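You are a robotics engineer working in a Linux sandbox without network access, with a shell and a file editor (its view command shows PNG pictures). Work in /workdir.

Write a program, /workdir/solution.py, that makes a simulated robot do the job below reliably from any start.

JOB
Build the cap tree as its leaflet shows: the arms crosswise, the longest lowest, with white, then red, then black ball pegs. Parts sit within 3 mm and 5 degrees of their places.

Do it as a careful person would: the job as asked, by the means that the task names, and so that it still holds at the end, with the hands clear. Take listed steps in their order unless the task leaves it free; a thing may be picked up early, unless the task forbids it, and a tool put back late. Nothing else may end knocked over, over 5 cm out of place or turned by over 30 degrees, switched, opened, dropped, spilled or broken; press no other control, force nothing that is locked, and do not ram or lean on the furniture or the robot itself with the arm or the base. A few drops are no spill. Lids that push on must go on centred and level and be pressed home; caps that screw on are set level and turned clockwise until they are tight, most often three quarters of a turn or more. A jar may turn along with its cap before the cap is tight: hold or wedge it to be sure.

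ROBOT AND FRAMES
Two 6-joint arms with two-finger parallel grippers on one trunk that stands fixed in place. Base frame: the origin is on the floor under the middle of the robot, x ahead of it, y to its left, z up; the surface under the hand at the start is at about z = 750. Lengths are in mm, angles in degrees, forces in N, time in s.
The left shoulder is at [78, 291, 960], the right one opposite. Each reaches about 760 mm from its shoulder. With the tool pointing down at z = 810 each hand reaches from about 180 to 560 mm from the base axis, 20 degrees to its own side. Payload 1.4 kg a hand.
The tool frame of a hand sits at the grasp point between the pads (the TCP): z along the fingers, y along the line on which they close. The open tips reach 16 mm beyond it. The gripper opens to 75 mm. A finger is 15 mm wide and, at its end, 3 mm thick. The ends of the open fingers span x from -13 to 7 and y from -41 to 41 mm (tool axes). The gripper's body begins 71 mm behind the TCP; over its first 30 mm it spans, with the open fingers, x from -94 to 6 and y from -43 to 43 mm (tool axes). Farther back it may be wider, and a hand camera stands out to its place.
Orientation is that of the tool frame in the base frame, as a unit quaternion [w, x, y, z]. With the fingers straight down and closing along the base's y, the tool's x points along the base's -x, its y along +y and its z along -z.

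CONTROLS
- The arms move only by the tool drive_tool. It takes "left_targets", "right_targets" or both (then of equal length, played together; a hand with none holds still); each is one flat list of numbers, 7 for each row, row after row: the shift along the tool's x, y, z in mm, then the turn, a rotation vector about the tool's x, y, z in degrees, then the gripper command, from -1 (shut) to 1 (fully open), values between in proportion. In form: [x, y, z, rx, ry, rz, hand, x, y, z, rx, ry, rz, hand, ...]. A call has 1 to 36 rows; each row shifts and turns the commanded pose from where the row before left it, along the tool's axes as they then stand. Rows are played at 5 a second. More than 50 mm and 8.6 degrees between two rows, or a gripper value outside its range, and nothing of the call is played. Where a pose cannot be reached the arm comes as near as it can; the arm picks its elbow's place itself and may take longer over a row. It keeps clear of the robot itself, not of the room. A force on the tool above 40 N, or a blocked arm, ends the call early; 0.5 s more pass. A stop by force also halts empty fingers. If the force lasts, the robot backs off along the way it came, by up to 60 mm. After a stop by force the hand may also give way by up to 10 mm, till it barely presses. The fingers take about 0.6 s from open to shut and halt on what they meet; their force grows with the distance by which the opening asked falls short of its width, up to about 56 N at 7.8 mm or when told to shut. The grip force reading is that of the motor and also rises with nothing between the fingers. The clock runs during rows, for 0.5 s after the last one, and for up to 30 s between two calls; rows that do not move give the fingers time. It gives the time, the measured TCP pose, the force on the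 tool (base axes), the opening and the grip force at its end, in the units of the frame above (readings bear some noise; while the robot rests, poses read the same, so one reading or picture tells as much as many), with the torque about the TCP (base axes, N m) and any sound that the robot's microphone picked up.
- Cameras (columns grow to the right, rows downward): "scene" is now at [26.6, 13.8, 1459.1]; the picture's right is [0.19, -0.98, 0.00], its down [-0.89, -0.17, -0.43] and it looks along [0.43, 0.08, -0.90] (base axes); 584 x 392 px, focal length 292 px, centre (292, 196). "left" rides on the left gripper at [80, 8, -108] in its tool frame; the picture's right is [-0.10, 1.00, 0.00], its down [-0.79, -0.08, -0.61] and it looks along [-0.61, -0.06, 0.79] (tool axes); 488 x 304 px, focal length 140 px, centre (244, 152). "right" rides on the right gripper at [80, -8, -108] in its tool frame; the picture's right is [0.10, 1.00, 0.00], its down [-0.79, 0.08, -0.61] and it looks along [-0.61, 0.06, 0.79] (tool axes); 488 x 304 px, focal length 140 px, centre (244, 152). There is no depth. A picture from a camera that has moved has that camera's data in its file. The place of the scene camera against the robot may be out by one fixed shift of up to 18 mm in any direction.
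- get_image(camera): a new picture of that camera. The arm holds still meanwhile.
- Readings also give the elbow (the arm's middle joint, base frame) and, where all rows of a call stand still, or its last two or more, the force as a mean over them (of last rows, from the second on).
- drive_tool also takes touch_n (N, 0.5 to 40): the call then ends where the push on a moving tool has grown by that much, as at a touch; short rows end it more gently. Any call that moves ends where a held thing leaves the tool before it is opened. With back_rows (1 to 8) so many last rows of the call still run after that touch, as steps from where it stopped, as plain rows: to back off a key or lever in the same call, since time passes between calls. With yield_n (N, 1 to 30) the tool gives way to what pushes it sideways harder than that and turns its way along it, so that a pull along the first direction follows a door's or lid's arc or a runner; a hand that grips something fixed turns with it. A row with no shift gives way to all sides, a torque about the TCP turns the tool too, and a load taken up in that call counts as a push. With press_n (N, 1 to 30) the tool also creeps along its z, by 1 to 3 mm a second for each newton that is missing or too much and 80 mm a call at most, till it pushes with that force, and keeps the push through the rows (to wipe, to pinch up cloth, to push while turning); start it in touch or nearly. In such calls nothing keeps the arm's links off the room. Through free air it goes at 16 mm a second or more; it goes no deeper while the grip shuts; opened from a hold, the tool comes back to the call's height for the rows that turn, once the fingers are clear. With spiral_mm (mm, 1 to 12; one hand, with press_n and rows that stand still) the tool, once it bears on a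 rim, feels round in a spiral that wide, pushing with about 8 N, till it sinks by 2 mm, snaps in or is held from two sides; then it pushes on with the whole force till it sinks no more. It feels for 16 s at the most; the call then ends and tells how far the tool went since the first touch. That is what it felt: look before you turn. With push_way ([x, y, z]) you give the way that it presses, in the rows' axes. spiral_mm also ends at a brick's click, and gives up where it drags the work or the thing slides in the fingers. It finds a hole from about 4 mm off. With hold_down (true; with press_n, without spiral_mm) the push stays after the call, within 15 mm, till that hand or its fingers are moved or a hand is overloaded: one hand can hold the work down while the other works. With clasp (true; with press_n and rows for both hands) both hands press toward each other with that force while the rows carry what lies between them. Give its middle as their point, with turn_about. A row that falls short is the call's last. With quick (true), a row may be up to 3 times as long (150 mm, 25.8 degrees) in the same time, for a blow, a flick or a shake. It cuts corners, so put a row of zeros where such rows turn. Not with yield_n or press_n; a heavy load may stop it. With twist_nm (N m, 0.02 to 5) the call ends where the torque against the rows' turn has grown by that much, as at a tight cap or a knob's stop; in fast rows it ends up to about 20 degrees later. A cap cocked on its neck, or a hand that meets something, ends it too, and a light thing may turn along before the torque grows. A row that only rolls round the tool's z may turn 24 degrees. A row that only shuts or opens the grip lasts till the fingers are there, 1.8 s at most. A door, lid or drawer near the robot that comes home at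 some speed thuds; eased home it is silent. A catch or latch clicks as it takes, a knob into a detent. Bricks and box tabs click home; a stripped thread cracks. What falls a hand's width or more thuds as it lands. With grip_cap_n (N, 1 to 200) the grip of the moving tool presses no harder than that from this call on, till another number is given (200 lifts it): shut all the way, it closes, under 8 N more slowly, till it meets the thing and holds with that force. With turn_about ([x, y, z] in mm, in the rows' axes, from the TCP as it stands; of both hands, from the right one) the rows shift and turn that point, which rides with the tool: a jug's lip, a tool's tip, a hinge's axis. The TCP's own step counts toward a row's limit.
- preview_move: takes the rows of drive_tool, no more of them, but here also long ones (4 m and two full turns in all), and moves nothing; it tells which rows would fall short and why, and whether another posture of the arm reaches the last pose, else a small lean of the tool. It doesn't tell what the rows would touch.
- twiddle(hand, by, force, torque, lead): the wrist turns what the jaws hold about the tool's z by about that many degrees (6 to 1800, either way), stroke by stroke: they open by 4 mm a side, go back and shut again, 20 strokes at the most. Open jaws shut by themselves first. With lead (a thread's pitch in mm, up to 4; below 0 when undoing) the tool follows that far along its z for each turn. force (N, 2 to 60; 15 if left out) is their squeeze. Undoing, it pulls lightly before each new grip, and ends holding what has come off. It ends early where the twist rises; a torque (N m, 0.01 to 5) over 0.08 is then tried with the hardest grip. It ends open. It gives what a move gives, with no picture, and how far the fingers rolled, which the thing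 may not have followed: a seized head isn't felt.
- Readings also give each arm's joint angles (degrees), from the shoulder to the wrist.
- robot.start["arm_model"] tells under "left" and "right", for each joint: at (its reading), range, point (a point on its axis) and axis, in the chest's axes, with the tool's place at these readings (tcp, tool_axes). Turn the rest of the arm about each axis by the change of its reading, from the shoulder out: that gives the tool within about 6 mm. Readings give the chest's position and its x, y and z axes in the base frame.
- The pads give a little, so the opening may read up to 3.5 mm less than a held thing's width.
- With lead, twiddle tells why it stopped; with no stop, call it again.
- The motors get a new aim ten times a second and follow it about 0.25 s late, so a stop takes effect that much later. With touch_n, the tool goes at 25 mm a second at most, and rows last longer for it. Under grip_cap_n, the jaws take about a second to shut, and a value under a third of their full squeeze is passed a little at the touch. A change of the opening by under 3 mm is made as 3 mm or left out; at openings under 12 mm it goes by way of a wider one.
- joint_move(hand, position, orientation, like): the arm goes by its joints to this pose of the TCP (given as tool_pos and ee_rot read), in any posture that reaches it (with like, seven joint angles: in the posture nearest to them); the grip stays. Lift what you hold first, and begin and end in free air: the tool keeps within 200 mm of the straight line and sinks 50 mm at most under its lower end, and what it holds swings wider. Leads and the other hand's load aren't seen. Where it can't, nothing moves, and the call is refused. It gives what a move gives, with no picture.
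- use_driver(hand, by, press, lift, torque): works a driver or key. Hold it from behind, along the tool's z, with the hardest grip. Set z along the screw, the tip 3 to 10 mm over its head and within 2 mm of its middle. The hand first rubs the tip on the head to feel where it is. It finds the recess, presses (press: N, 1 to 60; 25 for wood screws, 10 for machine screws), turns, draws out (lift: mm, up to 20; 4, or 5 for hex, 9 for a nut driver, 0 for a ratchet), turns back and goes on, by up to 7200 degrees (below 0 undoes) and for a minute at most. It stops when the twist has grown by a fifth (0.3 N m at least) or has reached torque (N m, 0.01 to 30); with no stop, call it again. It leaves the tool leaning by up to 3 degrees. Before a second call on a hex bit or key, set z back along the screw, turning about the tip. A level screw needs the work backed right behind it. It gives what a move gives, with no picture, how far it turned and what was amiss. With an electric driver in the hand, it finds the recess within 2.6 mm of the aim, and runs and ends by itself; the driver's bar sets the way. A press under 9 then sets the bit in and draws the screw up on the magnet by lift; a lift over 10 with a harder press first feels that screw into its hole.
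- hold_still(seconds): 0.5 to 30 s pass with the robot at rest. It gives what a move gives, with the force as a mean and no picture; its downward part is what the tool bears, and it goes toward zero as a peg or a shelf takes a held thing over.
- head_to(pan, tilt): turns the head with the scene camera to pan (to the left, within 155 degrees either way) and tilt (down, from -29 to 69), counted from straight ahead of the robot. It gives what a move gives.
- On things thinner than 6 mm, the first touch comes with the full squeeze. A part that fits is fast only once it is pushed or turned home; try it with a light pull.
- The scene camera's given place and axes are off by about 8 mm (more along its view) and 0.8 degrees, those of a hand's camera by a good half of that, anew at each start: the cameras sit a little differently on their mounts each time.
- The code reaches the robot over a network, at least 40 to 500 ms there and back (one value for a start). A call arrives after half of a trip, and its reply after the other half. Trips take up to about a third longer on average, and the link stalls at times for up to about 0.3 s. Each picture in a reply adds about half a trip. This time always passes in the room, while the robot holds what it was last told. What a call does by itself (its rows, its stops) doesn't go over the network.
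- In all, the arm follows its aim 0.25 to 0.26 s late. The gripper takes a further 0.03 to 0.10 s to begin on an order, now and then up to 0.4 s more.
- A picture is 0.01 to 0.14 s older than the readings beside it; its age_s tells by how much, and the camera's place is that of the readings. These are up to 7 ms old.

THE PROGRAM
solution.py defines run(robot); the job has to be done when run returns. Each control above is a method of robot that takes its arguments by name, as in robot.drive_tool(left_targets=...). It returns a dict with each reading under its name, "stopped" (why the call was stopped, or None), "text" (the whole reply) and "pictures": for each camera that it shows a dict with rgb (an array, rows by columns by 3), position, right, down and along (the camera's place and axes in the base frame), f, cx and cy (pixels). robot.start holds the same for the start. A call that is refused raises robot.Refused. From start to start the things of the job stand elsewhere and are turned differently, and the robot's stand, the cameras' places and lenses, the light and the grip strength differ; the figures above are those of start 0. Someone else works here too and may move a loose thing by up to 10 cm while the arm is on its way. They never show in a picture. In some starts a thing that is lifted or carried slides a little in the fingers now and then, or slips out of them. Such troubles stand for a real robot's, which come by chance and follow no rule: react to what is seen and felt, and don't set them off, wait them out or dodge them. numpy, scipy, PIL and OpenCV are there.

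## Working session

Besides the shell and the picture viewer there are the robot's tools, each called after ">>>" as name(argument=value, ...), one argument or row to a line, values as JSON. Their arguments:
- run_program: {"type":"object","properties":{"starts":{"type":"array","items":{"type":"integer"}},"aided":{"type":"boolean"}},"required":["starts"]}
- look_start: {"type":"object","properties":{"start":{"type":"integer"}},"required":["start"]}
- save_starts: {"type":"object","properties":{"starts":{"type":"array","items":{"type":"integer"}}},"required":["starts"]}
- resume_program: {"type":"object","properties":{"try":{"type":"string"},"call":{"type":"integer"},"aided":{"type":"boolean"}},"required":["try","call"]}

Start 0 reads:
time_s: 0.0
left_tool_pos: [292.9, 158.5, 1012.5]
left_ee_rot: [-0.002, 0.002, 1.0, -0.002]
left_ft_force: [0.4, -0.7, -0.1]
left_moment: [-0.04, -0.01, 0.03]
left_finger_gap: 75.0
left_finger_force: 0.0
left_joint angles: [26.9, 9.0, 0.0, 87.5, 83.6, 89.8, 26.7]
left_elbow: [114.2, 272.0, 1220.9]
right_tool_pos: [307.6, -299.7, 1012.3]
right_ee_rot: [0.0, -0.001, 1.0, 0.003]
right_ft_force: [-0.3, -0.2, 0.6]
right_moment: [0.01, 0.0, -0.01]
right_finger_gap: 75.0
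right_finger_force: 0.1
right_joint angles: [-0.1, 4.6, 0.0, 92.5, 82.9, 89.7, -0.2]
right_elbow: [100.9, -300.0, 1223.1]
chest position: [-0.0, 0.0, 960.0]
chest axes: [[1.0, 0.0, 0.0], [0.0, 1.0, 0.0], [0.0, 0.0, 1.0]]
head pan, tilt: [10.8, 64.3]
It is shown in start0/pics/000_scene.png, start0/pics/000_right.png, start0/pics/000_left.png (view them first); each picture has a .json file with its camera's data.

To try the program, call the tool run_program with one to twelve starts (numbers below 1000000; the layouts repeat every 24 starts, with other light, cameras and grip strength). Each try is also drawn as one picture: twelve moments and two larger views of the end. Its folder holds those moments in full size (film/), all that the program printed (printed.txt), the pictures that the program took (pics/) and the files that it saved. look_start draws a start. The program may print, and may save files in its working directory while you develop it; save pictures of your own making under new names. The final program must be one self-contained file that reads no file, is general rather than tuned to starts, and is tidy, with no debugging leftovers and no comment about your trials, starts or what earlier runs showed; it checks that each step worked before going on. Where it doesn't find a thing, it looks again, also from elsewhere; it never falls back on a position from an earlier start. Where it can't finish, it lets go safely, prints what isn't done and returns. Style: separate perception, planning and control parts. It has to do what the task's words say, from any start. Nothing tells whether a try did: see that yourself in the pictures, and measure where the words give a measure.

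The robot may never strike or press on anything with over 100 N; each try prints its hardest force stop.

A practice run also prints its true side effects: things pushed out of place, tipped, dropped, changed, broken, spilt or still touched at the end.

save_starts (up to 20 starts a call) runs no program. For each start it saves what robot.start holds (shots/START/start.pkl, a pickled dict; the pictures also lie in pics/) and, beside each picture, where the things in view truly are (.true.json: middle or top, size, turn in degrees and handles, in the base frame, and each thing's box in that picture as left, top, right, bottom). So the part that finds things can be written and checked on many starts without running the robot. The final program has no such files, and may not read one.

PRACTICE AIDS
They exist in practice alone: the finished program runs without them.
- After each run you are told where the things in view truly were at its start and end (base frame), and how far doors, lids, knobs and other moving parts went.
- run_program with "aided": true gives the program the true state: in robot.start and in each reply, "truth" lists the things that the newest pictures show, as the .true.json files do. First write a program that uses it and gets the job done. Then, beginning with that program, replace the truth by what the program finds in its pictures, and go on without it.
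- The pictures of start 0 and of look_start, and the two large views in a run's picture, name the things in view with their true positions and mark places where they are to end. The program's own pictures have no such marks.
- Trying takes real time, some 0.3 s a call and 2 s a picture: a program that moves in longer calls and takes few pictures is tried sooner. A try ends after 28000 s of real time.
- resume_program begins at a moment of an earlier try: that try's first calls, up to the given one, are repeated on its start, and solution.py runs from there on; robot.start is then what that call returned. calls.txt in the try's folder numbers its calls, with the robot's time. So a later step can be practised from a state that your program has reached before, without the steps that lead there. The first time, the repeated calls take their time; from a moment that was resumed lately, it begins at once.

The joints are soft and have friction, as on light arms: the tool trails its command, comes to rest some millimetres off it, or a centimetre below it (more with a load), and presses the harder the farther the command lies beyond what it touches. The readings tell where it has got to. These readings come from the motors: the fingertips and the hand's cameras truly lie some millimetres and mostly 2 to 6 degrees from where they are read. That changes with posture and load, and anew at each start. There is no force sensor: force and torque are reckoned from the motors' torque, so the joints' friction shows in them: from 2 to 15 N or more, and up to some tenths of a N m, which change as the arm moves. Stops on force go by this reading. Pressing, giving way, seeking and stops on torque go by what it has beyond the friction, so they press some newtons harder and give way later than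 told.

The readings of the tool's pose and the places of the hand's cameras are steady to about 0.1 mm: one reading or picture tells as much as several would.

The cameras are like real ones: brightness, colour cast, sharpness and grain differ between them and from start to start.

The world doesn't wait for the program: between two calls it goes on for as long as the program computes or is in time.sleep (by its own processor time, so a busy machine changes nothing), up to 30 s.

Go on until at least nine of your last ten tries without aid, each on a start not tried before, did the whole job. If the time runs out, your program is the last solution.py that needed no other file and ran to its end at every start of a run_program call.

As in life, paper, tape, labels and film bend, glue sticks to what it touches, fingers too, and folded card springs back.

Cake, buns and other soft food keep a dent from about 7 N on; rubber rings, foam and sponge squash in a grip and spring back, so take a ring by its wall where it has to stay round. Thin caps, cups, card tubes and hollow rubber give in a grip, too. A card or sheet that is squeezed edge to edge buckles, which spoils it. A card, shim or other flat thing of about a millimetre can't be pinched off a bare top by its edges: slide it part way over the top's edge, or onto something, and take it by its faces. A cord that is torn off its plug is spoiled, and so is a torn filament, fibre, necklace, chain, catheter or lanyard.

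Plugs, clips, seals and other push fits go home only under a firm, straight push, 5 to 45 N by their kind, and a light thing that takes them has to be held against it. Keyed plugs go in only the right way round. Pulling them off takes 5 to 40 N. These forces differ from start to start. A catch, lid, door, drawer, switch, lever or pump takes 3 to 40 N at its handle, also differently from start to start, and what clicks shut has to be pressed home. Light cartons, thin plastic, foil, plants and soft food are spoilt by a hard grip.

```bash
cd /workdir; ls -laR . | head -50; cat start0/pics/*.json; nproc; free -g; python3 -c "import sys,numpy,scipy,cv2,PIL;print(sys.version,numpy.__version__,scipy.__version__,cv2.__version__,PIL.__version__)"
```

```text
.:
total 16
drwxr-xr-x  4 agent agent 4096 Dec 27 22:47 .
drwxr-xr-x 22 root  root  4096 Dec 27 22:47 ..
drwxr-xr-x  2 agent agent 4096 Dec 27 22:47 pics
drwxr-xr-x  3 agent agent 4096 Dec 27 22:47 start0

./pics:
total 8
drwxr-xr-x 2 agent agent 4096 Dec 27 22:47 .
drwxr-xr-x 4 agent agent 4096 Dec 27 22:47 ..

./start0:
total 12
drwxr-xr-x 3 agent agent 4096 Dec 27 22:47 .
drwxr-xr-x 4 agent agent 4096 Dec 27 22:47 ..
drwxr-xr-x 2 agent agent 4096 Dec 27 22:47 pics

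./start0/pics:
total 700
drwxr-xr-x 2 agent agent   4096 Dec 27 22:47 .
drwxr-xr-x 3 agent agent   4096 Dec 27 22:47 ..
-rw-r--r-- 1 agent agent    197 Jan  1  1970 000_left.json
-rw-r--r-- 1 agent agent 212434 Jan  1  1970 000_left.png
-rw-r--r-- 1 agent agent    197 Jan  1  1970 000_right.json
-rw-r--r-- 1 agent agent 181960 Jan  1  1970 000_right.png
-rw-r--r-- 1 agent agent    193 Jan  1  1970 000_scene.json
-rw-r--r-- 1 agent agent 296599 Jan  1  1970 000_scene.png
{"position": [213.7, 167.5, 1121.2], "right": [0.1021, 0.9948, -0.0039], "down": [0.7892, -0.0785, 0.609], "along": [0.6055, -0.0653, -0.7932], "f": 139.5, "cx": 244.0, "cy": 152.0, "age_s": 0.051}{"position": [227.4, -308.0, 1119.7], "right": [-0.0974, 0.9952, 0.0043], "down": [0.7878, 0.0744, 0.6114], "along": [0.6082, 0.0629, -0.7913], "f": 139.5, "cx": 244.0, "cy": 152.0, "age_s": 0.052}{"position": [26.6, 13.8, 1459.1], "right": [0.1869, -0.9824, 0.0], "down": [-0.8854, -0.1685, -0.4332], "along": [0.4255, 0.081, -0.9013], "f": 292.4, "cx": 292.0, "cy": 196.0, "age_s": 0.045}2
               total        used        free      shared  buff/cache   available
Mem:               3           0           3           0           0           3
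Swap:              0           0           0
3.13.15 (main, Aug  5 2026, 12:25:43) [GCC 15.3.0] 2.3.5 1.16.1 4.12.0 12.3.0
```

View /workdir/start0/pics/000_scene.png

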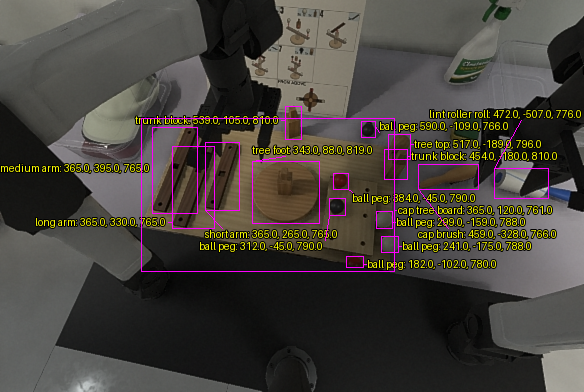

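View /workdir/start0/pics/000_right.png

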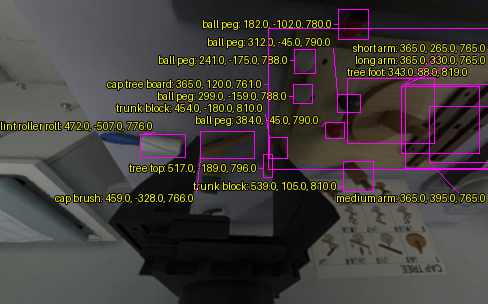

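View /workdir/start0/pics/000_left.png

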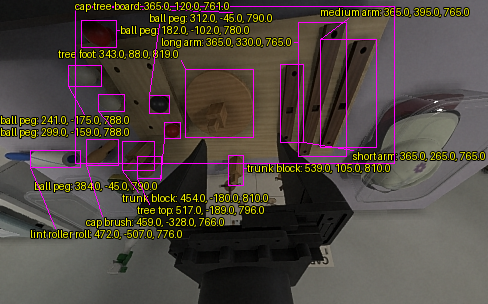

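>>> save_starts(
  starts=[0,1,2,3,4,5,6,7,8,9,10,11,12,13,14,15,16,17,18,19],
)

```text
shots/0: start.pkl, pics/000_scene.true.json, pics/000_right.true.json, pics/000_left.true.json
shots/1: start.pkl, pics/000_scene.true.json, pics/000_right.true.json, pics/000_left.true.json
shots/2: start.pkl, pics/000_scene.true.json, pics/000_right.true.json, pics/000_left.true.json
shots/3: start.pkl, pics/000_scene.true.json, pics/000_right.true.json, pics/000_left.true.json
shots/4: start.pkl, pics/000_scene.true.json, pics/000_right.true.json, pics/000_left.true.json
shots/5: start.pkl, pics/000_scene.true.json, pics/000_right.true.json, pics/000_left.true.json
shots/6: start.pkl, pics/000_scene.true.json, pics/000_right.true.json, pics/000_left.true.json
shots/7: start.pkl, pics/000_scene.true.json, pics/000_right.true.json, pics/000_left.true.json
shots/8: start.pkl, pics/000_scene.true.json, pics/000_right.true.json, pics/000_left.true.json
shots/9: start.pkl, pics/000_scene.true.json, pics/000_right.true.json, pics/000_left.true.json
shots/10: start.pkl, pics/000_scene.true.json, pics/000_right.true.json, pics/000_left.true.json
shots/11: start.pkl, pics/000_scene.true.json, pics/000_right.true.json, pics/000_left.true.json
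shots/12: start.pkl, pics/000_scene.true.json, pics/000_right.true.json, pics/000_left.true.json
shots/13: start.pkl, pics/000_scene.true.json, pics/000_right.true.json, pics/000_left.true.json
shots/14: start.pkl, pics/000_scene.true.json, pics/000_right.true.json, pics/000_left.true.json
shots/15: start.pkl, pics/000_scene.true.json, pics/000_right.true.json, pics/000_left.true.json
shots/16: start.pkl, pics/000_scene.true.json, pics/000_right.true.json, pics/000_left.true.json
shots/17: start.pkl, pics/000_scene.true.json, pics/000_right.true.json, pics/000_left.true.json
shots/18: start.pkl, pics/000_scene.true.json, pics/000_right.true.json, pics/000_left.true.json
shots/19: start.pkl, pics/000_scene.true.json, pics/000_right.true.json, pics/000_left.true.json
```

>>> look_start(
  start=1,
)

```text
time_s: 0.0
left_tool_pos: [251.0, 472.7, 988.7]
left_ee_rot: [0.001, -0.001, 1.0, 0.003]
left_ft_force: [-0.4, -0.7, 0.3]
left_moment: [-0.02, -0.03, 0.02]
left_finger_gap: 74.9
left_finger_force: 0.0
left_joint angles: [-36.2, 4.0, 0.0, 98.4, 77.3, 90.2, -36.1]
left_elbow: [91.0, 322.9, 1222.9]
right_tool_pos: [313.3, -116.5, 989.9]
right_ee_rot: [0.002, -0.001, 1.0, 0.004]
right_ft_force: [0.0, -0.7, -0.5]
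right_moment: [-0.01, -0.01, 0.0]
right_finger_gap: 74.9
right_finger_force: 0.0
right_joint angles: [31.6, 16.8, 0.0, 83.0, 79.8, 89.8, 31.4]
right_elbow: [142.1, -250.2, 1213.1]
chest position: [-0.1, -0.0, 960.0]
chest axes: [[1.0, -0.0002, 0.0], [0.0002, 1.0, 0.0], [0.0, 0.0, 1.0]]
head pan, tilt: [15.8, 57.3]
pictures: runs/002_start1/pics/000_scene.png, runs/002_start1/pics/000_right.png, runs/002_start1/pics/000_left.png
```

```bash
cd /workdir; ls shots/0 shots/0/pics; cat shots/0/pics/000_scene.true.json; echo; cat shots/1/pics/000_scene.true.json; python3 -c "
import pickle
d=pickle.load(open('shots/0/start.pkl','rb'))
for k,v in d.items():
    if k!='pictures': print(k,v)
"
```

```text
shots/0:
pics
start.pkl

shots/0/pics:
000_left.json
000_left.png
000_left.true.json
000_right.json
000_right.png
000_right.true.json
000_scene.json
000_scene.png
000_scene.true.json
{"time_s": 0.0, "things": [{"name": "tree foot", "centre": [343.0, 88.0, 819.0], "size": [170.0, 170.0, 122.0], "yaw": 94.0, "tilt": 0, "foot_top_z": [758.0, 880.0], "box": [252, 161, 319, 223]}, {"name": "long arm", "centre": [365.0, 330.0, 765.0], "size": [320.0, 34.0, 14.0], "yaw": 0.0, "tilt": 0, "foot_top_z": [758.0, 772.0], "box": [172, 146, 214, 228]}, {"name": "ball peg", "centre": [241.0, -175.0, 788.0], "size": [38.0, 38.0, 61.0], "yaw": 180.0, "tilt": 0, "foot_top_z": [758.0, 819.0], "box": [381, 236, 398, 252]}, {"name": "ball peg", "centre": [299.0, -159.0, 788.0], "size": [38.0, 38.0, 61.0], "yaw": -15.0, "tilt": 0, "foot_top_z": [758.0, 819.0], "box": [376, 211, 392, 228]}, {"name": "trunk block", "centre": [539.0, 105.0, 810.0], "size": [34.0, 34.0, 104.0], "yaw": 120.0, "tilt": 0, "foot_top_z": [758.0, 862.0], "box": [285, 106, 301, 139]}, {"name": "medium arm", "centre": [365.0,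 395.0, 765.0], "size": [260.0, 34.0, 14.0], "yaw": 0.0, "tilt": 0, "foot_top_z": [758.0, 772.0], "box": [152, 127, 197, 213]}, {"name": "ball peg", "centre": [384.0, -45.0, 790.0], "size": [38.0, 38.0, 61.0], "yaw": -90.0, "tilt": 0, "foot_top_z": [760.0, 821.0], "box": [333, 173, 348, 189]}, {"name": "ball peg", "centre": [182.0, -102.0, 780.0], "size": [38.0, 38.0, 61.0], "yaw": 139.0, "tilt": 0, "foot_top_z": [750.0, 811.0], "box": [346, 256, 363, 267]}, {"name": "trunk block", "centre": [454.0, -180.0, 810.0], "size": [34.0, 34.0, 104.0], "yaw": 5.0, "tilt": 0, "foot_top_z": [758.0, 862.0], "box": [384, 149, 407, 179]}, {"name": "short arm", "centre": [365.0, 265.0, 765.0], "size": [200.0, 34.0, 14.0], "yaw": 0.0, "tilt": 0, "foot_top_z": [758.0, 772.0], "box": [205, 142, 239, 210]}, {"name": "ball peg", "centre": [590.0, -109.0, 766.0], "size": [38.0, 38.0, 61.0], "yaw": -59.0, "tilt": 73, "foot_top_z": [733.0, 798.0], "box": [361, 121, 375, 137]}, {"name": "ball peg", "centre": [312.0, -45.0, 790.0], "size": [38.0, 38.0, 61.0], "yaw": -90.0, "tilt": 0, "foot_top_z": [760.0, 821.0], "box": [329, 198, 345, 215]}, {"name": "tree top", "centre": [517.0, -189.0, 796.0], "size": [48.0, 48.0, 76.0], "yaw": -179.0, "tilt": 0, "foot_top_z": [758.0, 834.0], "box": [388, 134, 410, 159]}, {"name": "cap tree board", "centre": [365.0, 120.0, 761.0], "size": [620.0, 350.0, 23.0], "yaw": -90.0, "tilt": 0, "foot_top_z": [750.0, 773.0], "box": [141, 118, 394, 271]}, {"name": "cap brush", "centre": [459.0, -328.0, 766.0], "size": [175.0, 38.0, 32.0], "yaw": -62.0, "tilt": 0, "foot_top_z": [750.0, 782.0], "box": [418, 164, 478, 189]}, {"name": "lint roller roll", "centre": [472.0, -507.0, 776.0], "moves": "turns", "axis": [0.14, 0.99, 0.0], "pivot": [465.0, -560.0, 776.0], "now": 0.0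, "shut_open": [0.0, 360.0], "box": [494, 168, 548, 198]}]}
{"time_s": 0.0, "things": [{"name": "tree foot", "centre": [476.0, 143.0, 819.0], "size": [170.0, 170.0, 122.0], "yaw": -94.0, "tilt": 0, "foot_top_z": [758.0, 880.0], "box": [256, 167, 314, 219]}, {"name": "long arm", "centre": [515.0, 380.0, 765.0], "size": [320.0, 34.0, 14.0], "yaw": 0.0, "tilt": 0, "foot_top_z": [758.0, 772.0], "box": [189, 129, 240, 211]}, {"name": "ball peg", "centre": [334.0, 2.0, 780.0], "size": [38.0, 38.0, 61.0], "yaw": -143.0, "tilt": 0, "foot_top_z": [750.0, 811.0], "box": [315, 237, 330, 253]}, {"name": "ball peg", "centre": [477.0, -159.0, 780.0], "size": [38.0, 38.0, 61.0], "yaw": 39.0, "tilt": 0, "foot_top_z": [750.0, 811.0], "box": [383, 206, 397, 221]}, {"name": "trunk block", "centre": [686.0, 115.0, 810.0], "size": [34.0, 34.0, 104.0], "yaw": -32.0, "tilt": 0, "foot_top_z": [758.0, 862.0], "box": [303, 121, 319, 151]}, {"name": "medium arm", "centre": [515.0, 445.0, 765.0], "size": [260.0, 34.0, 14.0], "yaw": 0.0, "tilt": 0, "foot_top_z": [758.0, 772.0], "box": [173, 131, 219, 197]}, {"name": "ball peg", "centre": [391.0, -145.0, 780.0], "size": [38.0, 38.0, 61.0], "yaw": -76.0, "tilt": 0, "foot_top_z": [750.0, 811.0], "box": [374, 232, 390, 247]}, {"name": "ball peg", "centre": [534.0, 5.0, 790.0], "size": [38.0, 38.0, 61.0], "yaw": 23.0, "tilt": 0, "foot_top_z": [760.0, 821.0], "box": [330, 175, 343, 190]}, {"name": "trunk block", "centre": [640.0, -30.0, 810.0], "size": [34.0, 34.0, 104.0], "yaw": -90.0, "tilt": 0, "foot_top_z": [758.0, 862.0], "box": [345, 141, 362, 171]}, {"name": "short arm", "centre": [550.0, 291.0, 765.0], "size": [200.0, 34.0, 14.0], "yaw": 179.0, "tilt": 0, "foot_top_z": [758.0, 772.0], "box": [230, 139, 263, 191]}, {"name": "ball peg", "centre": [591.0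, -147.0, 780.0], "size": [38.0, 38.0, 61.0], "yaw": 75.0, "tilt": 0, "foot_top_z": [750.0, 811.0]}, {"name": "ball peg", "centre": [462.0, 5.0, 790.0], "size": [38.0, 38.0, 61.0], "yaw": -90.0, "tilt": 0, "foot_top_z": [760.0, 821.0], "box": [325, 195, 338, 210]}, {"name": "tree top", "centre": [661.0, -92.0, 796.0], "size": [48.0, 48.0, 76.0], "yaw": 158.0, "tilt": 0, "foot_top_z": [758.0, 834.0], "box": [364, 147, 383, 171]}, {"name": "cap tree board", "centre": [515.0, 170.0, 761.0], "size": [620.0, 350.0, 23.0], "yaw": -90.0, "tilt": 0, "foot_top_z": [750.0, 773.0], "box": [162, 124, 386, 262]}, {"name": "cap brush", "centre": [609.0, -278.0, 766.0], "size": [175.0, 38.0, 32.0], "yaw": -62.0, "tilt": 0, "foot_top_z": [750.0, 782.0], "box": [443, 178, 459, 193]}]}stopped None
text time_s: 0.0
left_tool_pos: [292.9, 158.5, 1012.5]
left_ee_rot: [-0.002, 0.002, 1.0, -0.002]
left_ft_force: [0.4, -0.7, -0.1]
left_moment: [-0.04, -0.01, 0.03]
left_finger_gap: 75.0
left_finger_force: 0.0
left_joint angles: [26.9, 9.0, 0.0, 87.5, 83.6, 89.8, 26.7]
left_elbow: [114.2, 272.0, 1220.9]
right_tool_pos: [307.6, -299.7, 1012.3]
right_ee_rot: [0.0, -0.001, 1.0, 0.003]
right_ft_force: [-0.3, -0.2, 0.6]
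right_moment: [0.01, 0.0, -0.01]
right_finger_gap: 75.0
right_finger_force: 0.1
right_joint angles: [-0.1, 4.6, 0.0, 92.5, 82.9, 89.7, -0.2]
right_elbow: [100.9, -300.0, 1223.1]
chest position: [-0.0, 0.0, 960.0]
chest axes: [[1.0, 0.0, 0.0], [0.0, 1.0, 0.0], [0.0, 0.0, 1.0]]
head pan, tilt: [10.8, 64.3]
time_s 0.0
left_tool_pos [292.9, 158.5, 1012.5]
left_ee_rot [-0.002, 0.002, 1.0, -0.002]
left_ft_force [0.4, -0.7, -0.1]
left_moment [-0.04, -0.01, 0.03]
left_finger_gap 75.0
left_finger_force 0.0
left_joint angles [26.9, 9.0, 0.0, 87.5, 83.6, 89.8, 26.7]
left_elbow [114.2, 272.0, 1220.9]
right_tool_pos [307.6, -299.7, 1012.3]
right_ee_rot [0.0, -0.001, 1.0, 0.003]
right_ft_force [-0.3, -0.2, 0.6]
right_moment [0.01, 0.0, -0.01]
right_finger_gap 75.0
right_finger_force 0.1
right_joint angles [-0.1, 4.6, 0.0, 92.5, 82.9, 89.7, -0.2]
right_elbow [100.9, -300.0, 1223.1]
chest position [-0.0, 0.0, 960.0]
chest axes [[1.0, 0.0, 0.0], [0.0, 1.0, 0.0], [0.0, 0.0, 1.0]]
head pan, tilt [10.8, 64.3]
arm_model {'left': {'at': [26.94, 8.95, 0.01, 87.52, 83.59, 89.75, 26.75], 'range': [[-148.0, 173.0], [-88.0, 118.0], [0.0, 0.0], [2.0, 175.0], [-88.0, 88.0], [2.0, 178.0], [-118.0, 118.0]], 'point': [[60.0, 300.0, -40.9], [77.8, 290.9, 0.0], [77.8, 290.9, 0.0], [114.5, 272.3, 260.8], [337.5, 158.9, 292.8], [372.7, 141.1, 218.7], [337.3, 158.9, 183.5]], 'axis': [[0.0, 0.0, -1.0], [0.4531, 0.8915, 0.0], [0.0, 0.0, 0.0], [0.4531, 0.8915, 0.0], [0.4531, 0.8915, 0.0], [0.8915, -0.4531, -0.0011], [0.003, 0.0033, 1.0]], 'slides': [False, False, False, False, False, False, False], 'tcp': [292.9, 158.6, 52.6], 'tool_axes': [[-1.0, 0.0034, 0.0029], [0.0034, 1.0, -0.0033], [-0.003, -0.0033, -1.0]]}, 'right': {'at': [-0.09, 4.57, 0.0, 92.5, 82.93, 89.75, -0.16], 'range': [[-148.0, 173.0], [-88.0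, 118.0], [0.0, 0.0], [2.0, 175.0], [-88.0, 88.0], [2.0, 178.0], [-118.0, 118.0]], 'point': [[60.0, -300.0, -40.9], [80.0, -300.0, 0.0], [80.0, -300.0, 0.0], [101.0, -300.0, 263.2], [351.5, -300.4, 292.6], [391.0, -300.5, 218.6], [351.6, -300.3, 183.3]], 'axis': [[0.0, 0.0, 1.0], [0.0016, 1.0, 0.0], [0.0, 0.0, 0.0], [0.0016, 1.0, 0.0], [0.0016, 1.0, 0.0], [-1.0, 0.0016, -0.0002], [0.0002, 0.0044, -1.0]], 'slides': [False, False, False, False, False, False, False], 'tcp': [307.6, -299.8, 52.3], 'tool_axes': [[-1.0, -0.0013, -0.0002], [-0.0013, 1.0, 0.0044], [0.0002, 0.0044, -1.0]]}}
```

```bash
cd /workdir; mkdir -p v; python3 -c "
import cv2
im=cv2.imread('shots/0/pics/000_scene.png')
cv2.imwrite('v/a.png',cv2.resize(im,None,fx=3,fy=3,interpolation=cv2.INTER_CUBIC))
"
```

```text
(no output)
```

View /workdir/v/a.png

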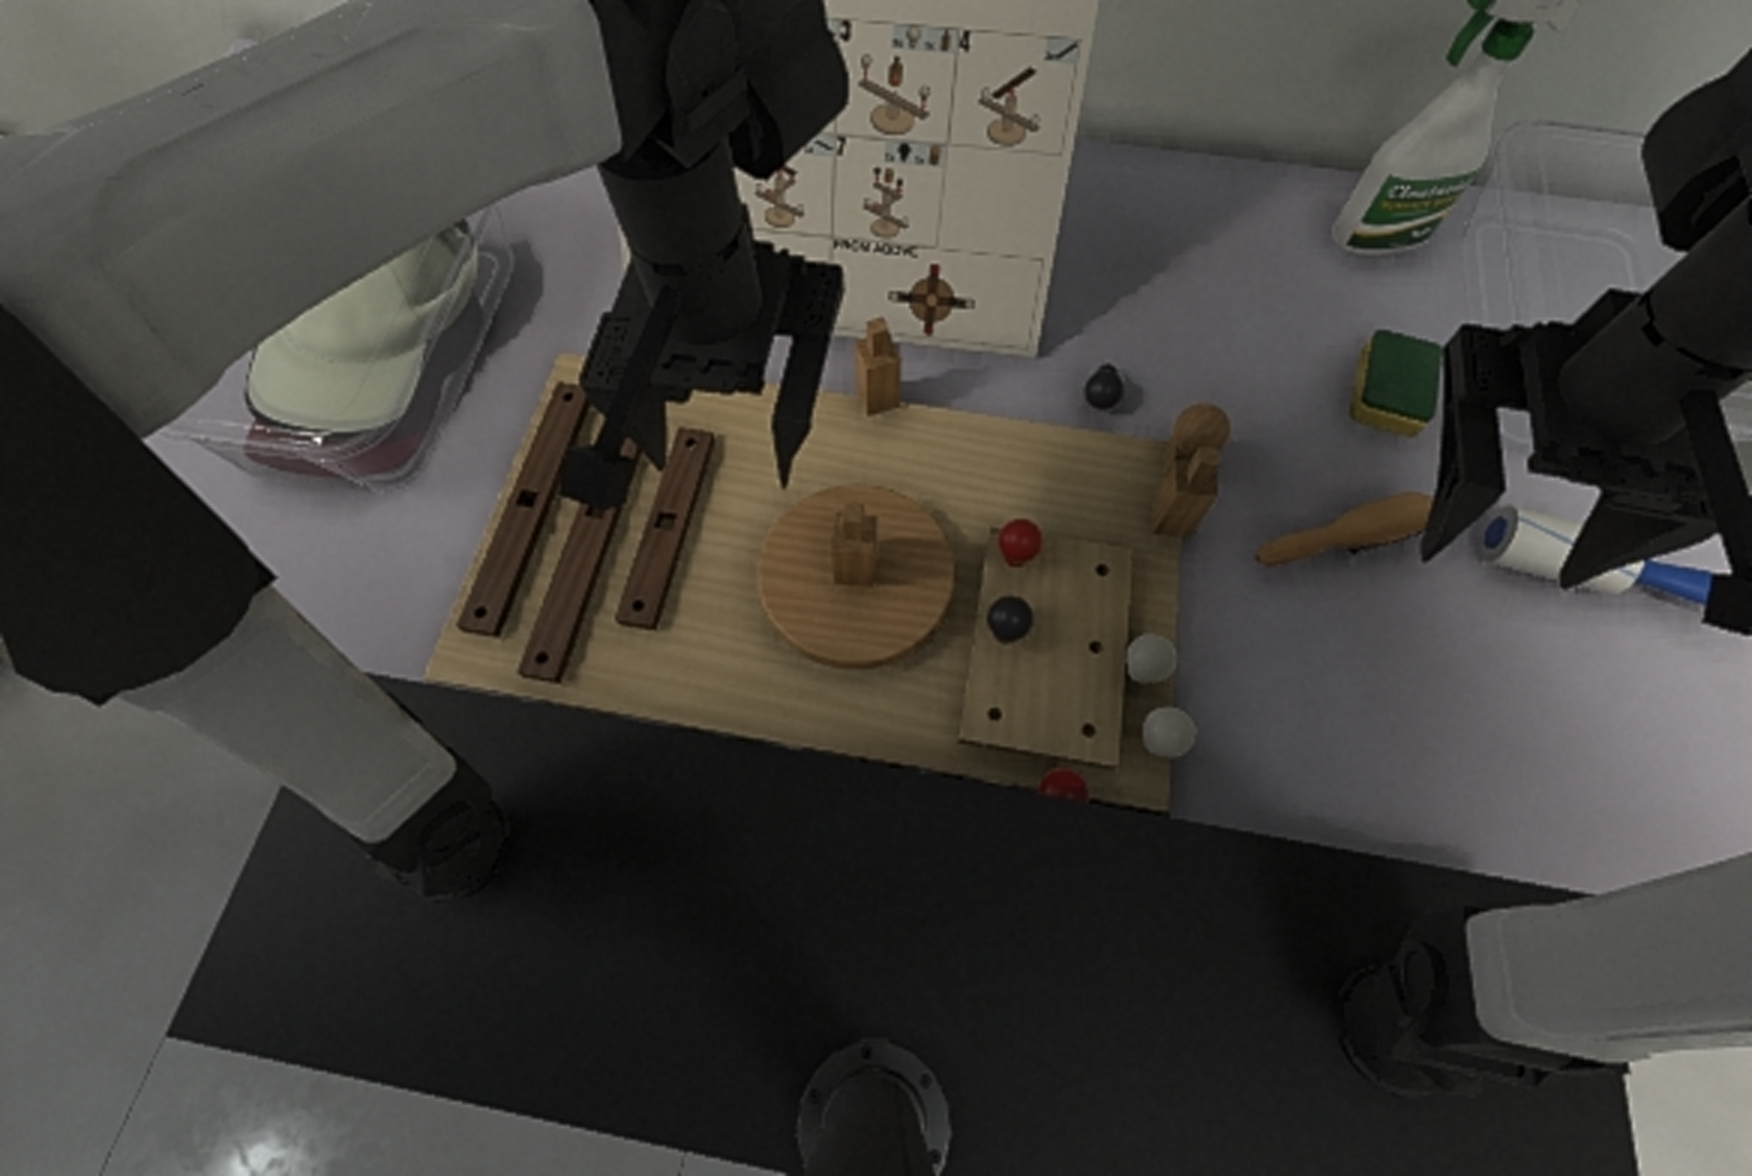

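>>> save_starts(
  starts=[20,21,22,23],
)

```text
shots/20: start.pkl, pics/000_scene.true.json, pics/000_right.true.json, pics/000_left.true.json
shots/21: start.pkl, pics/000_scene.true.json, pics/000_right.true.json, pics/000_left.true.json
shots/22: start.pkl, pics/000_scene.true.json, pics/000_right.true.json, pics/000_left.true.json
shots/23: start.pkl, pics/000_scene.true.json, pics/000_right.true.json, pics/000_left.true.json
```

```bash
cd /workdir; python3 -c "
import cv2,numpy as np
for k in range(2):
    ims=[cv2.imread(f'shots/{i}/pics/000_scene.png') for i in range(k*9+1,k*9+10)]
    print([i.shape for i in ims])
    m=np.vstack([np.hstack(ims[r*3:r*3+3]) for r in range(3)])
    cv2.imwrite(f'v/m{k}.png',m)
"
python3 - <<'E'
import json,glob
for s in range(20):
    th={}
    for c in ['scene','left','right']:
        for t in json.load(open(f'/workdir/shots/{s}/pics/000_{c}.true.json'))['things']:
            if 'centre' in t and 'size' in t: th[(t['name'],tuple(t['centre']))]=t
    print('---',s)
    out={}
    for k,t in sorted(th.items()):
        out.setdefault(t['name'],[]).append('%d,%d,%d y%d%s'%(*t['centre'],t['yaw'],(' T%d'%t['tilt'] if t['tilt'] else '')))
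    print(' | '.join(n+': '+'; '.join(v) for n,v in out.items()))
E
```

```text
[(392, 584, 3), (392, 584, 3), (392, 584, 3), (392, 584, 3), (392, 584, 3), (392, 584, 3), (392, 584, 3), (392, 584, 3), (392, 584, 3)]
[(392, 584, 3), (392, 584, 3), (392, 584, 3), (392, 584, 3), (392, 584, 3), (392, 584, 3), (392, 584, 3), (392, 584, 3), (392, 584, 3)]
--- 0
ball peg: 182,-102,780 y139; 241,-175,788 y180; 299,-159,788 y-15; 312,-45,790 y-90; 384,-45,790 y-90; 590,-109,766 y-59 T73 | cap brush: 459,-328,766 y-62 | cap tree board: 365,120,761 y-90 | long arm: 365,330,765 y0 | medium arm: 365,395,765 y0 | short arm: 365,265,765 y0 | tree foot: 343,88,819 y94 | tree top: 517,-189,796 y-179 | trunk block: 454,-180,810 y5; 539,105,810 y120
--- 1
ball peg: 334,2,780 y-143; 391,-145,780 y-76; 462,5,790 y-90; 477,-159,780 y39; 534,5,790 y23; 591,-147,780 y75 | cap brush: 609,-278,766 y-62 | cap tree board: 515,170,761 y-90 | long arm: 515,380,765 y0 | medium arm: 515,445,765 y0 | short arm: 550,291,765 y179 | tree foot: 476,143,819 y-94 | tree top: 661,-92,796 y158 | trunk block: 640,-30,810 y-90; 686,115,810 y-32
--- 2
ball peg: 286,-246,780 y-98; 339,-172,790 y-91; 368,-257,780 y74; 484,-99,790 y-91; 524,-192,788 y178; 585,-137,788 y58 | cap brush: 559,-378,766 y-62 | cap tree board: 467,66,761 y-91 | long arm: 471,276,765 y-1 | medium arm: 472,341,765 y-1 | short arm: 470,211,765 y-1 | tree foot: 487,66,819 y-91 | tree top: 597,-231,796 y133 | trunk block: 421,-319,767 y-174 T90; 632,96,810 y142
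--- 3
ball peg: 381,-92,790 y-93; 388,-232,788 y-145; 448,-171,790 y-93; 452,-97,790 y-93; 453,-238,788 y61; 558,-153,788 y135 | box lid: 663,558,850 y-88 | long arm: 528,274,765 y-3 | medium arm: 532,339,765 y-3 | short arm: 525,192,765 y-176 | tree foot: 433,41,819 y172 | tree top: 594,-233,796 y4 | trunk block: 654,-151,810 y41; 681,98,810 y-145
--- 4
ball peg: 340,-170,790 y-90; 340,-95,790 y-90; 360,-229,788 y-160; 412,-170,790 y-90; 575,-358,766 y43 T73; 702,-107,766 y71 T73 | cap brush: 554,-389,766 y-56 | cap tree board: 465,70,761 y-90 | long arm: 465,280,765 y0 | medium arm: 451,372,765 y-166 | short arm: 465,215,765 y0 | tree foot: 386,62,819 y100 | tree top: 573,-280,772 y69 T82 | trunk block: 525,-11,810 y124; 586,-172,810 y-96
--- 5
ball peg: 217,-229,788 y114; 238,-95,790 y-90; 310,-95,790 y-90; 376,-369,766 y-149 T73; 382,-95,790 y-90; 459,-101,788 y115 | cap brush: 459,-378,766 y-62 | cap tree board: 363,70,761 y-90 | long arm: 362,280,765 y0 | medium arm: 388,432,757 y4 | short arm: 362,215,765 y0 | tree foot: 340,63,819 y91 | tree top: 447,-197,796 y62 | trunk block: 277,-234,810 y-8; 578,-76,767 y27 T90
--- 6
ball peg: 295,-308,780 y-3; 399,-272,788 y-94; 412,-220,790 y-90; 512,-297,780 y52; 548,-202,788 y-174; 610,-185,788 y15 | box lid: 613,508,850 y-88 | cap tree board: 465,20,761 y-90 | long arm: 465,230,765 y0 | medium arm: 465,295,765 y0 | short arm: 465,165,765 y0 | tree foot: 485,20,819 y-90 | tree top: 569,-330,772 y-22 T82 | trunk block: 530,-141,810 y-100; 614,32,810 y-173
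--- 7
ball peg: 347,-251,780 y121; 409,-206,788 y-76; 471,-207,788 y-93; 534,-170,790 y-90; 534,-95,790 y-90; 549,-251,780 y62 | cap brush: 609,-378,766 y-62 | cap tree board: 515,70,761 y-90 | long arm: 515,280,765 y0 | medium arm: 515,345,765 y0 | short arm: 515,215,765 y0 | tree foot: 486,59,819 y-61 | tree top: 646,-223,796 y-2 | trunk block: 640,-130,810 y-90; 689,-54,810 y-148
--- 8
ball peg: 240,-145,790 y-90; 283,-298,780 y-164; 312,-145,790 y-90; 384,-279,788 y12; 384,-220,790 y-90; 438,-208,788 y94 | cap brush: 459,-428,766 y-62 | cap tree board: 365,20,761 y-90 | long arm: 365,230,765 y0 | medium arm: 365,295,765 y0 | short arm: 365,165,765 y0 | tree foot: 347,15,819 y77 | tree top: 520,-196,796 y-80 | trunk block: 227,-281,810 y87; 536,65,810 y107
--- 9
ball peg: 202,-128,788 y45; 236,8,790 y-91; 307,-127,788 y-171; 308,6,790 y-91; 378,-70,790 y-91; 385,-137,788 y167 | cap tree board: 365,170,761 y-91 | lint roller: 465,-508,776 y82 | long arm: 370,380,765 y-1 | medium arm: 371,445,765 y-1 | short arm: 368,315,765 y-1 | tree foot: 325,141,819 y171 | tree top: 463,-116,796 y80 | trunk block: 450,-47,810 y72; 475,27,810 y109
--- 10
ball peg: 233,-314,780 y-102; 246,-246,788 y-123; 298,-314,788 y-119; 361,-278,790 y-90; 434,-204,790 y-90; 588,-456,766 y-130 T73 | box lid: 563,458,850 y-88 | cap tree board: 416,-38,761 y-90 | long arm: 418,172,765 y0 | medium arm: 337,277,764 y-169 T10 | short arm: 418,107,765 y0 | tree foot: 377,-58,819 y3 | tree top: 548,-276,796 y-172 | trunk block: 358,-335,810 y-17; 573,67,810 y-130
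--- 11
ball peg: 332,-158,780 y27; 389,-246,780 y-62; 462,-170,790 y-90; 488,-238,788 y-12; 534,-95,790 y-90; 578,-203,788 y-92 | box lid: 663,558,850 y-88 | long arm: 515,280,765 y0 | medium arm: 515,345,765 y0 | short arm: 515,215,765 y0 | tree foot: 401,50,819 y162 | tree top: 659,-217,796 y-176 | trunk block: 608,-117,810 y-11; 657,-35,810 y151
--- 12
ball peg: 346,-222,788 y-130; 380,-106,790 y-92; 416,-236,788 y0; 481,-260,770 y148 T55; 524,-110,790 y-92; 558,-241,788 y-65 | cap brush: 609,-378,766 y-62 | cap tree board: 509,55,761 y-92 | long arm: 515,265,765 y-2 | medium arm: 479,355,765 y17 | short arm: 513,200,765 y-2 | tree foot: 474,23,819 y-80 | tree top: 627,-223,796 y-92 | trunk block: 655,-11,810 y-143; 656,-133,810 y150
--- 13
ball peg: 343,-137,788 y-156; 412,5,790 y-90; 430,-158,780 y-127; 484,-70,790 y-90; 484,5,790 y-90; 558,-227,766 y38 T73 | cap tree board: 465,170,761 y-90 | lint roller: 565,-508,776 y82 | long arm: 465,380,765 y0 | medium arm: 404,444,765 y-2 | short arm: 465,315,765 y0 | tree foot: 404,158,819 y-44 | tree top: 616,-102,796 y-44 | trunk block: 611,7,810 y167; 618,253,810 y36
--- 14
ball peg: 314,-224,788 y30; 344,-92,790 y-89; 416,-91,790 y-89; 417,-166,790 y-89; 424,-241,780 y-48; 513,-241,780 y96 | box lid: 613,558,850 y-88 | cap brush: 559,-378,766 y-62 | long arm: 463,285,765 y1 | medium arm: 450,378,765 y13 | short arm: 464,220,765 y1 | tree foot: 519,78,819 y91 | tree top: 575,-276,772 y62 T82 | trunk block: 567,-104,810 y-53; 689,109,793 y-95 T57
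--- 15
ball peg: 233,-233,780 y-97; 249,-141,788 y-62; 344,-231,788 y-108; 438,-237,788 y-12; 473,-125,788 y-141; 536,-162,788 y2 | cap brush: 509,-378,766 y-62 | cap tree board: 415,70,761 y-90 | long arm: 415,280,765 y0 | medium arm: 378,358,765 y178 | short arm: 415,215,765 y0 | tree foot: 435,70,819 y-90 | tree top: 552,-280,772 y69 T82 | trunk block: 532,-106,810 y-178; 635,84,767 y143 T90
--- 16
ball peg: 290,-145,790 y-90; 362,-145,790 y-90; 380,-297,780 y-103; 433,-440,766 y-119 T73; 434,-220,790 y-90; 564,-218,788 y-134 | cap brush: 509,-428,766 y-62 | cap tree board: 415,20,761 y-90 | long arm: 415,230,765 y0 | medium arm: 415,295,765 y0 | short arm: 415,165,765 y0 | tree foot: 394,-12,819 y-91 | tree top: 317,-340,772 y-161 T82 | trunk block: 507,-159,810 y83; 569,74,810 y-147
--- 17
ball peg: 287,-216,780 y58; 391,-278,788 y45; 415,-145,790 y-90; 487,-220,790 y-90; 487,-145,790 y-90; 505,-278,788 y-66 | box lid: 613,508,850 y-88 | cap tree board: 467,20,761 y-90 | long arm: 467,230,765 y0 | medium arm: 516,337,764 y-10 T10 | short arm: 467,165,765 y0 | tree foot: 432,2,819 y-96 | tree top: 569,-275,796 y2 | trunk block: 576,-147,810 y-40; 681,15,796 y98 T52
--- 18
ball peg: 203,-42,788 y19; 251,-181,788 y63; 384,-120,790 y-90; 384,-45,790 y-90; 412,-183,788 y97; 487,-67,788 y-116 | cap brush: 459,-328,766 y-62 | cap tree board: 365,120,761 y-90 | cap tree leaflet: 690,194,883 y-84 | long arm: 365,330,765 y0 | medium arm: 365,395,765 y0 | short arm: 365,265,765 y0 | tree foot: 296,96,819 y98 | tree top: 478,-141,796 y-114 | trunk block: 346,-185,810 y72; 487,201,810 y88
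--- 19
ball peg: 253,-348,780 y-68; 290,-195,790 y-90; 346,-346,780 y-132; 362,-195,790 y-90; 447,-353,780 y-103; 478,-255,788 y72 | cap brush: 509,-478,766 y-62 | cap tree board: 415,-30,761 y-90 | long arm: 273,54,765 y-89 | medium arm: 366,285,764 y-169 T10 | short arm: 451,151,765 y13 | tree foot: 435,-30,819 y-90 | tree top: 526,-336,796 y36 | trunk block: 551,-263,810 y-132; 556,12,810 y-113
```

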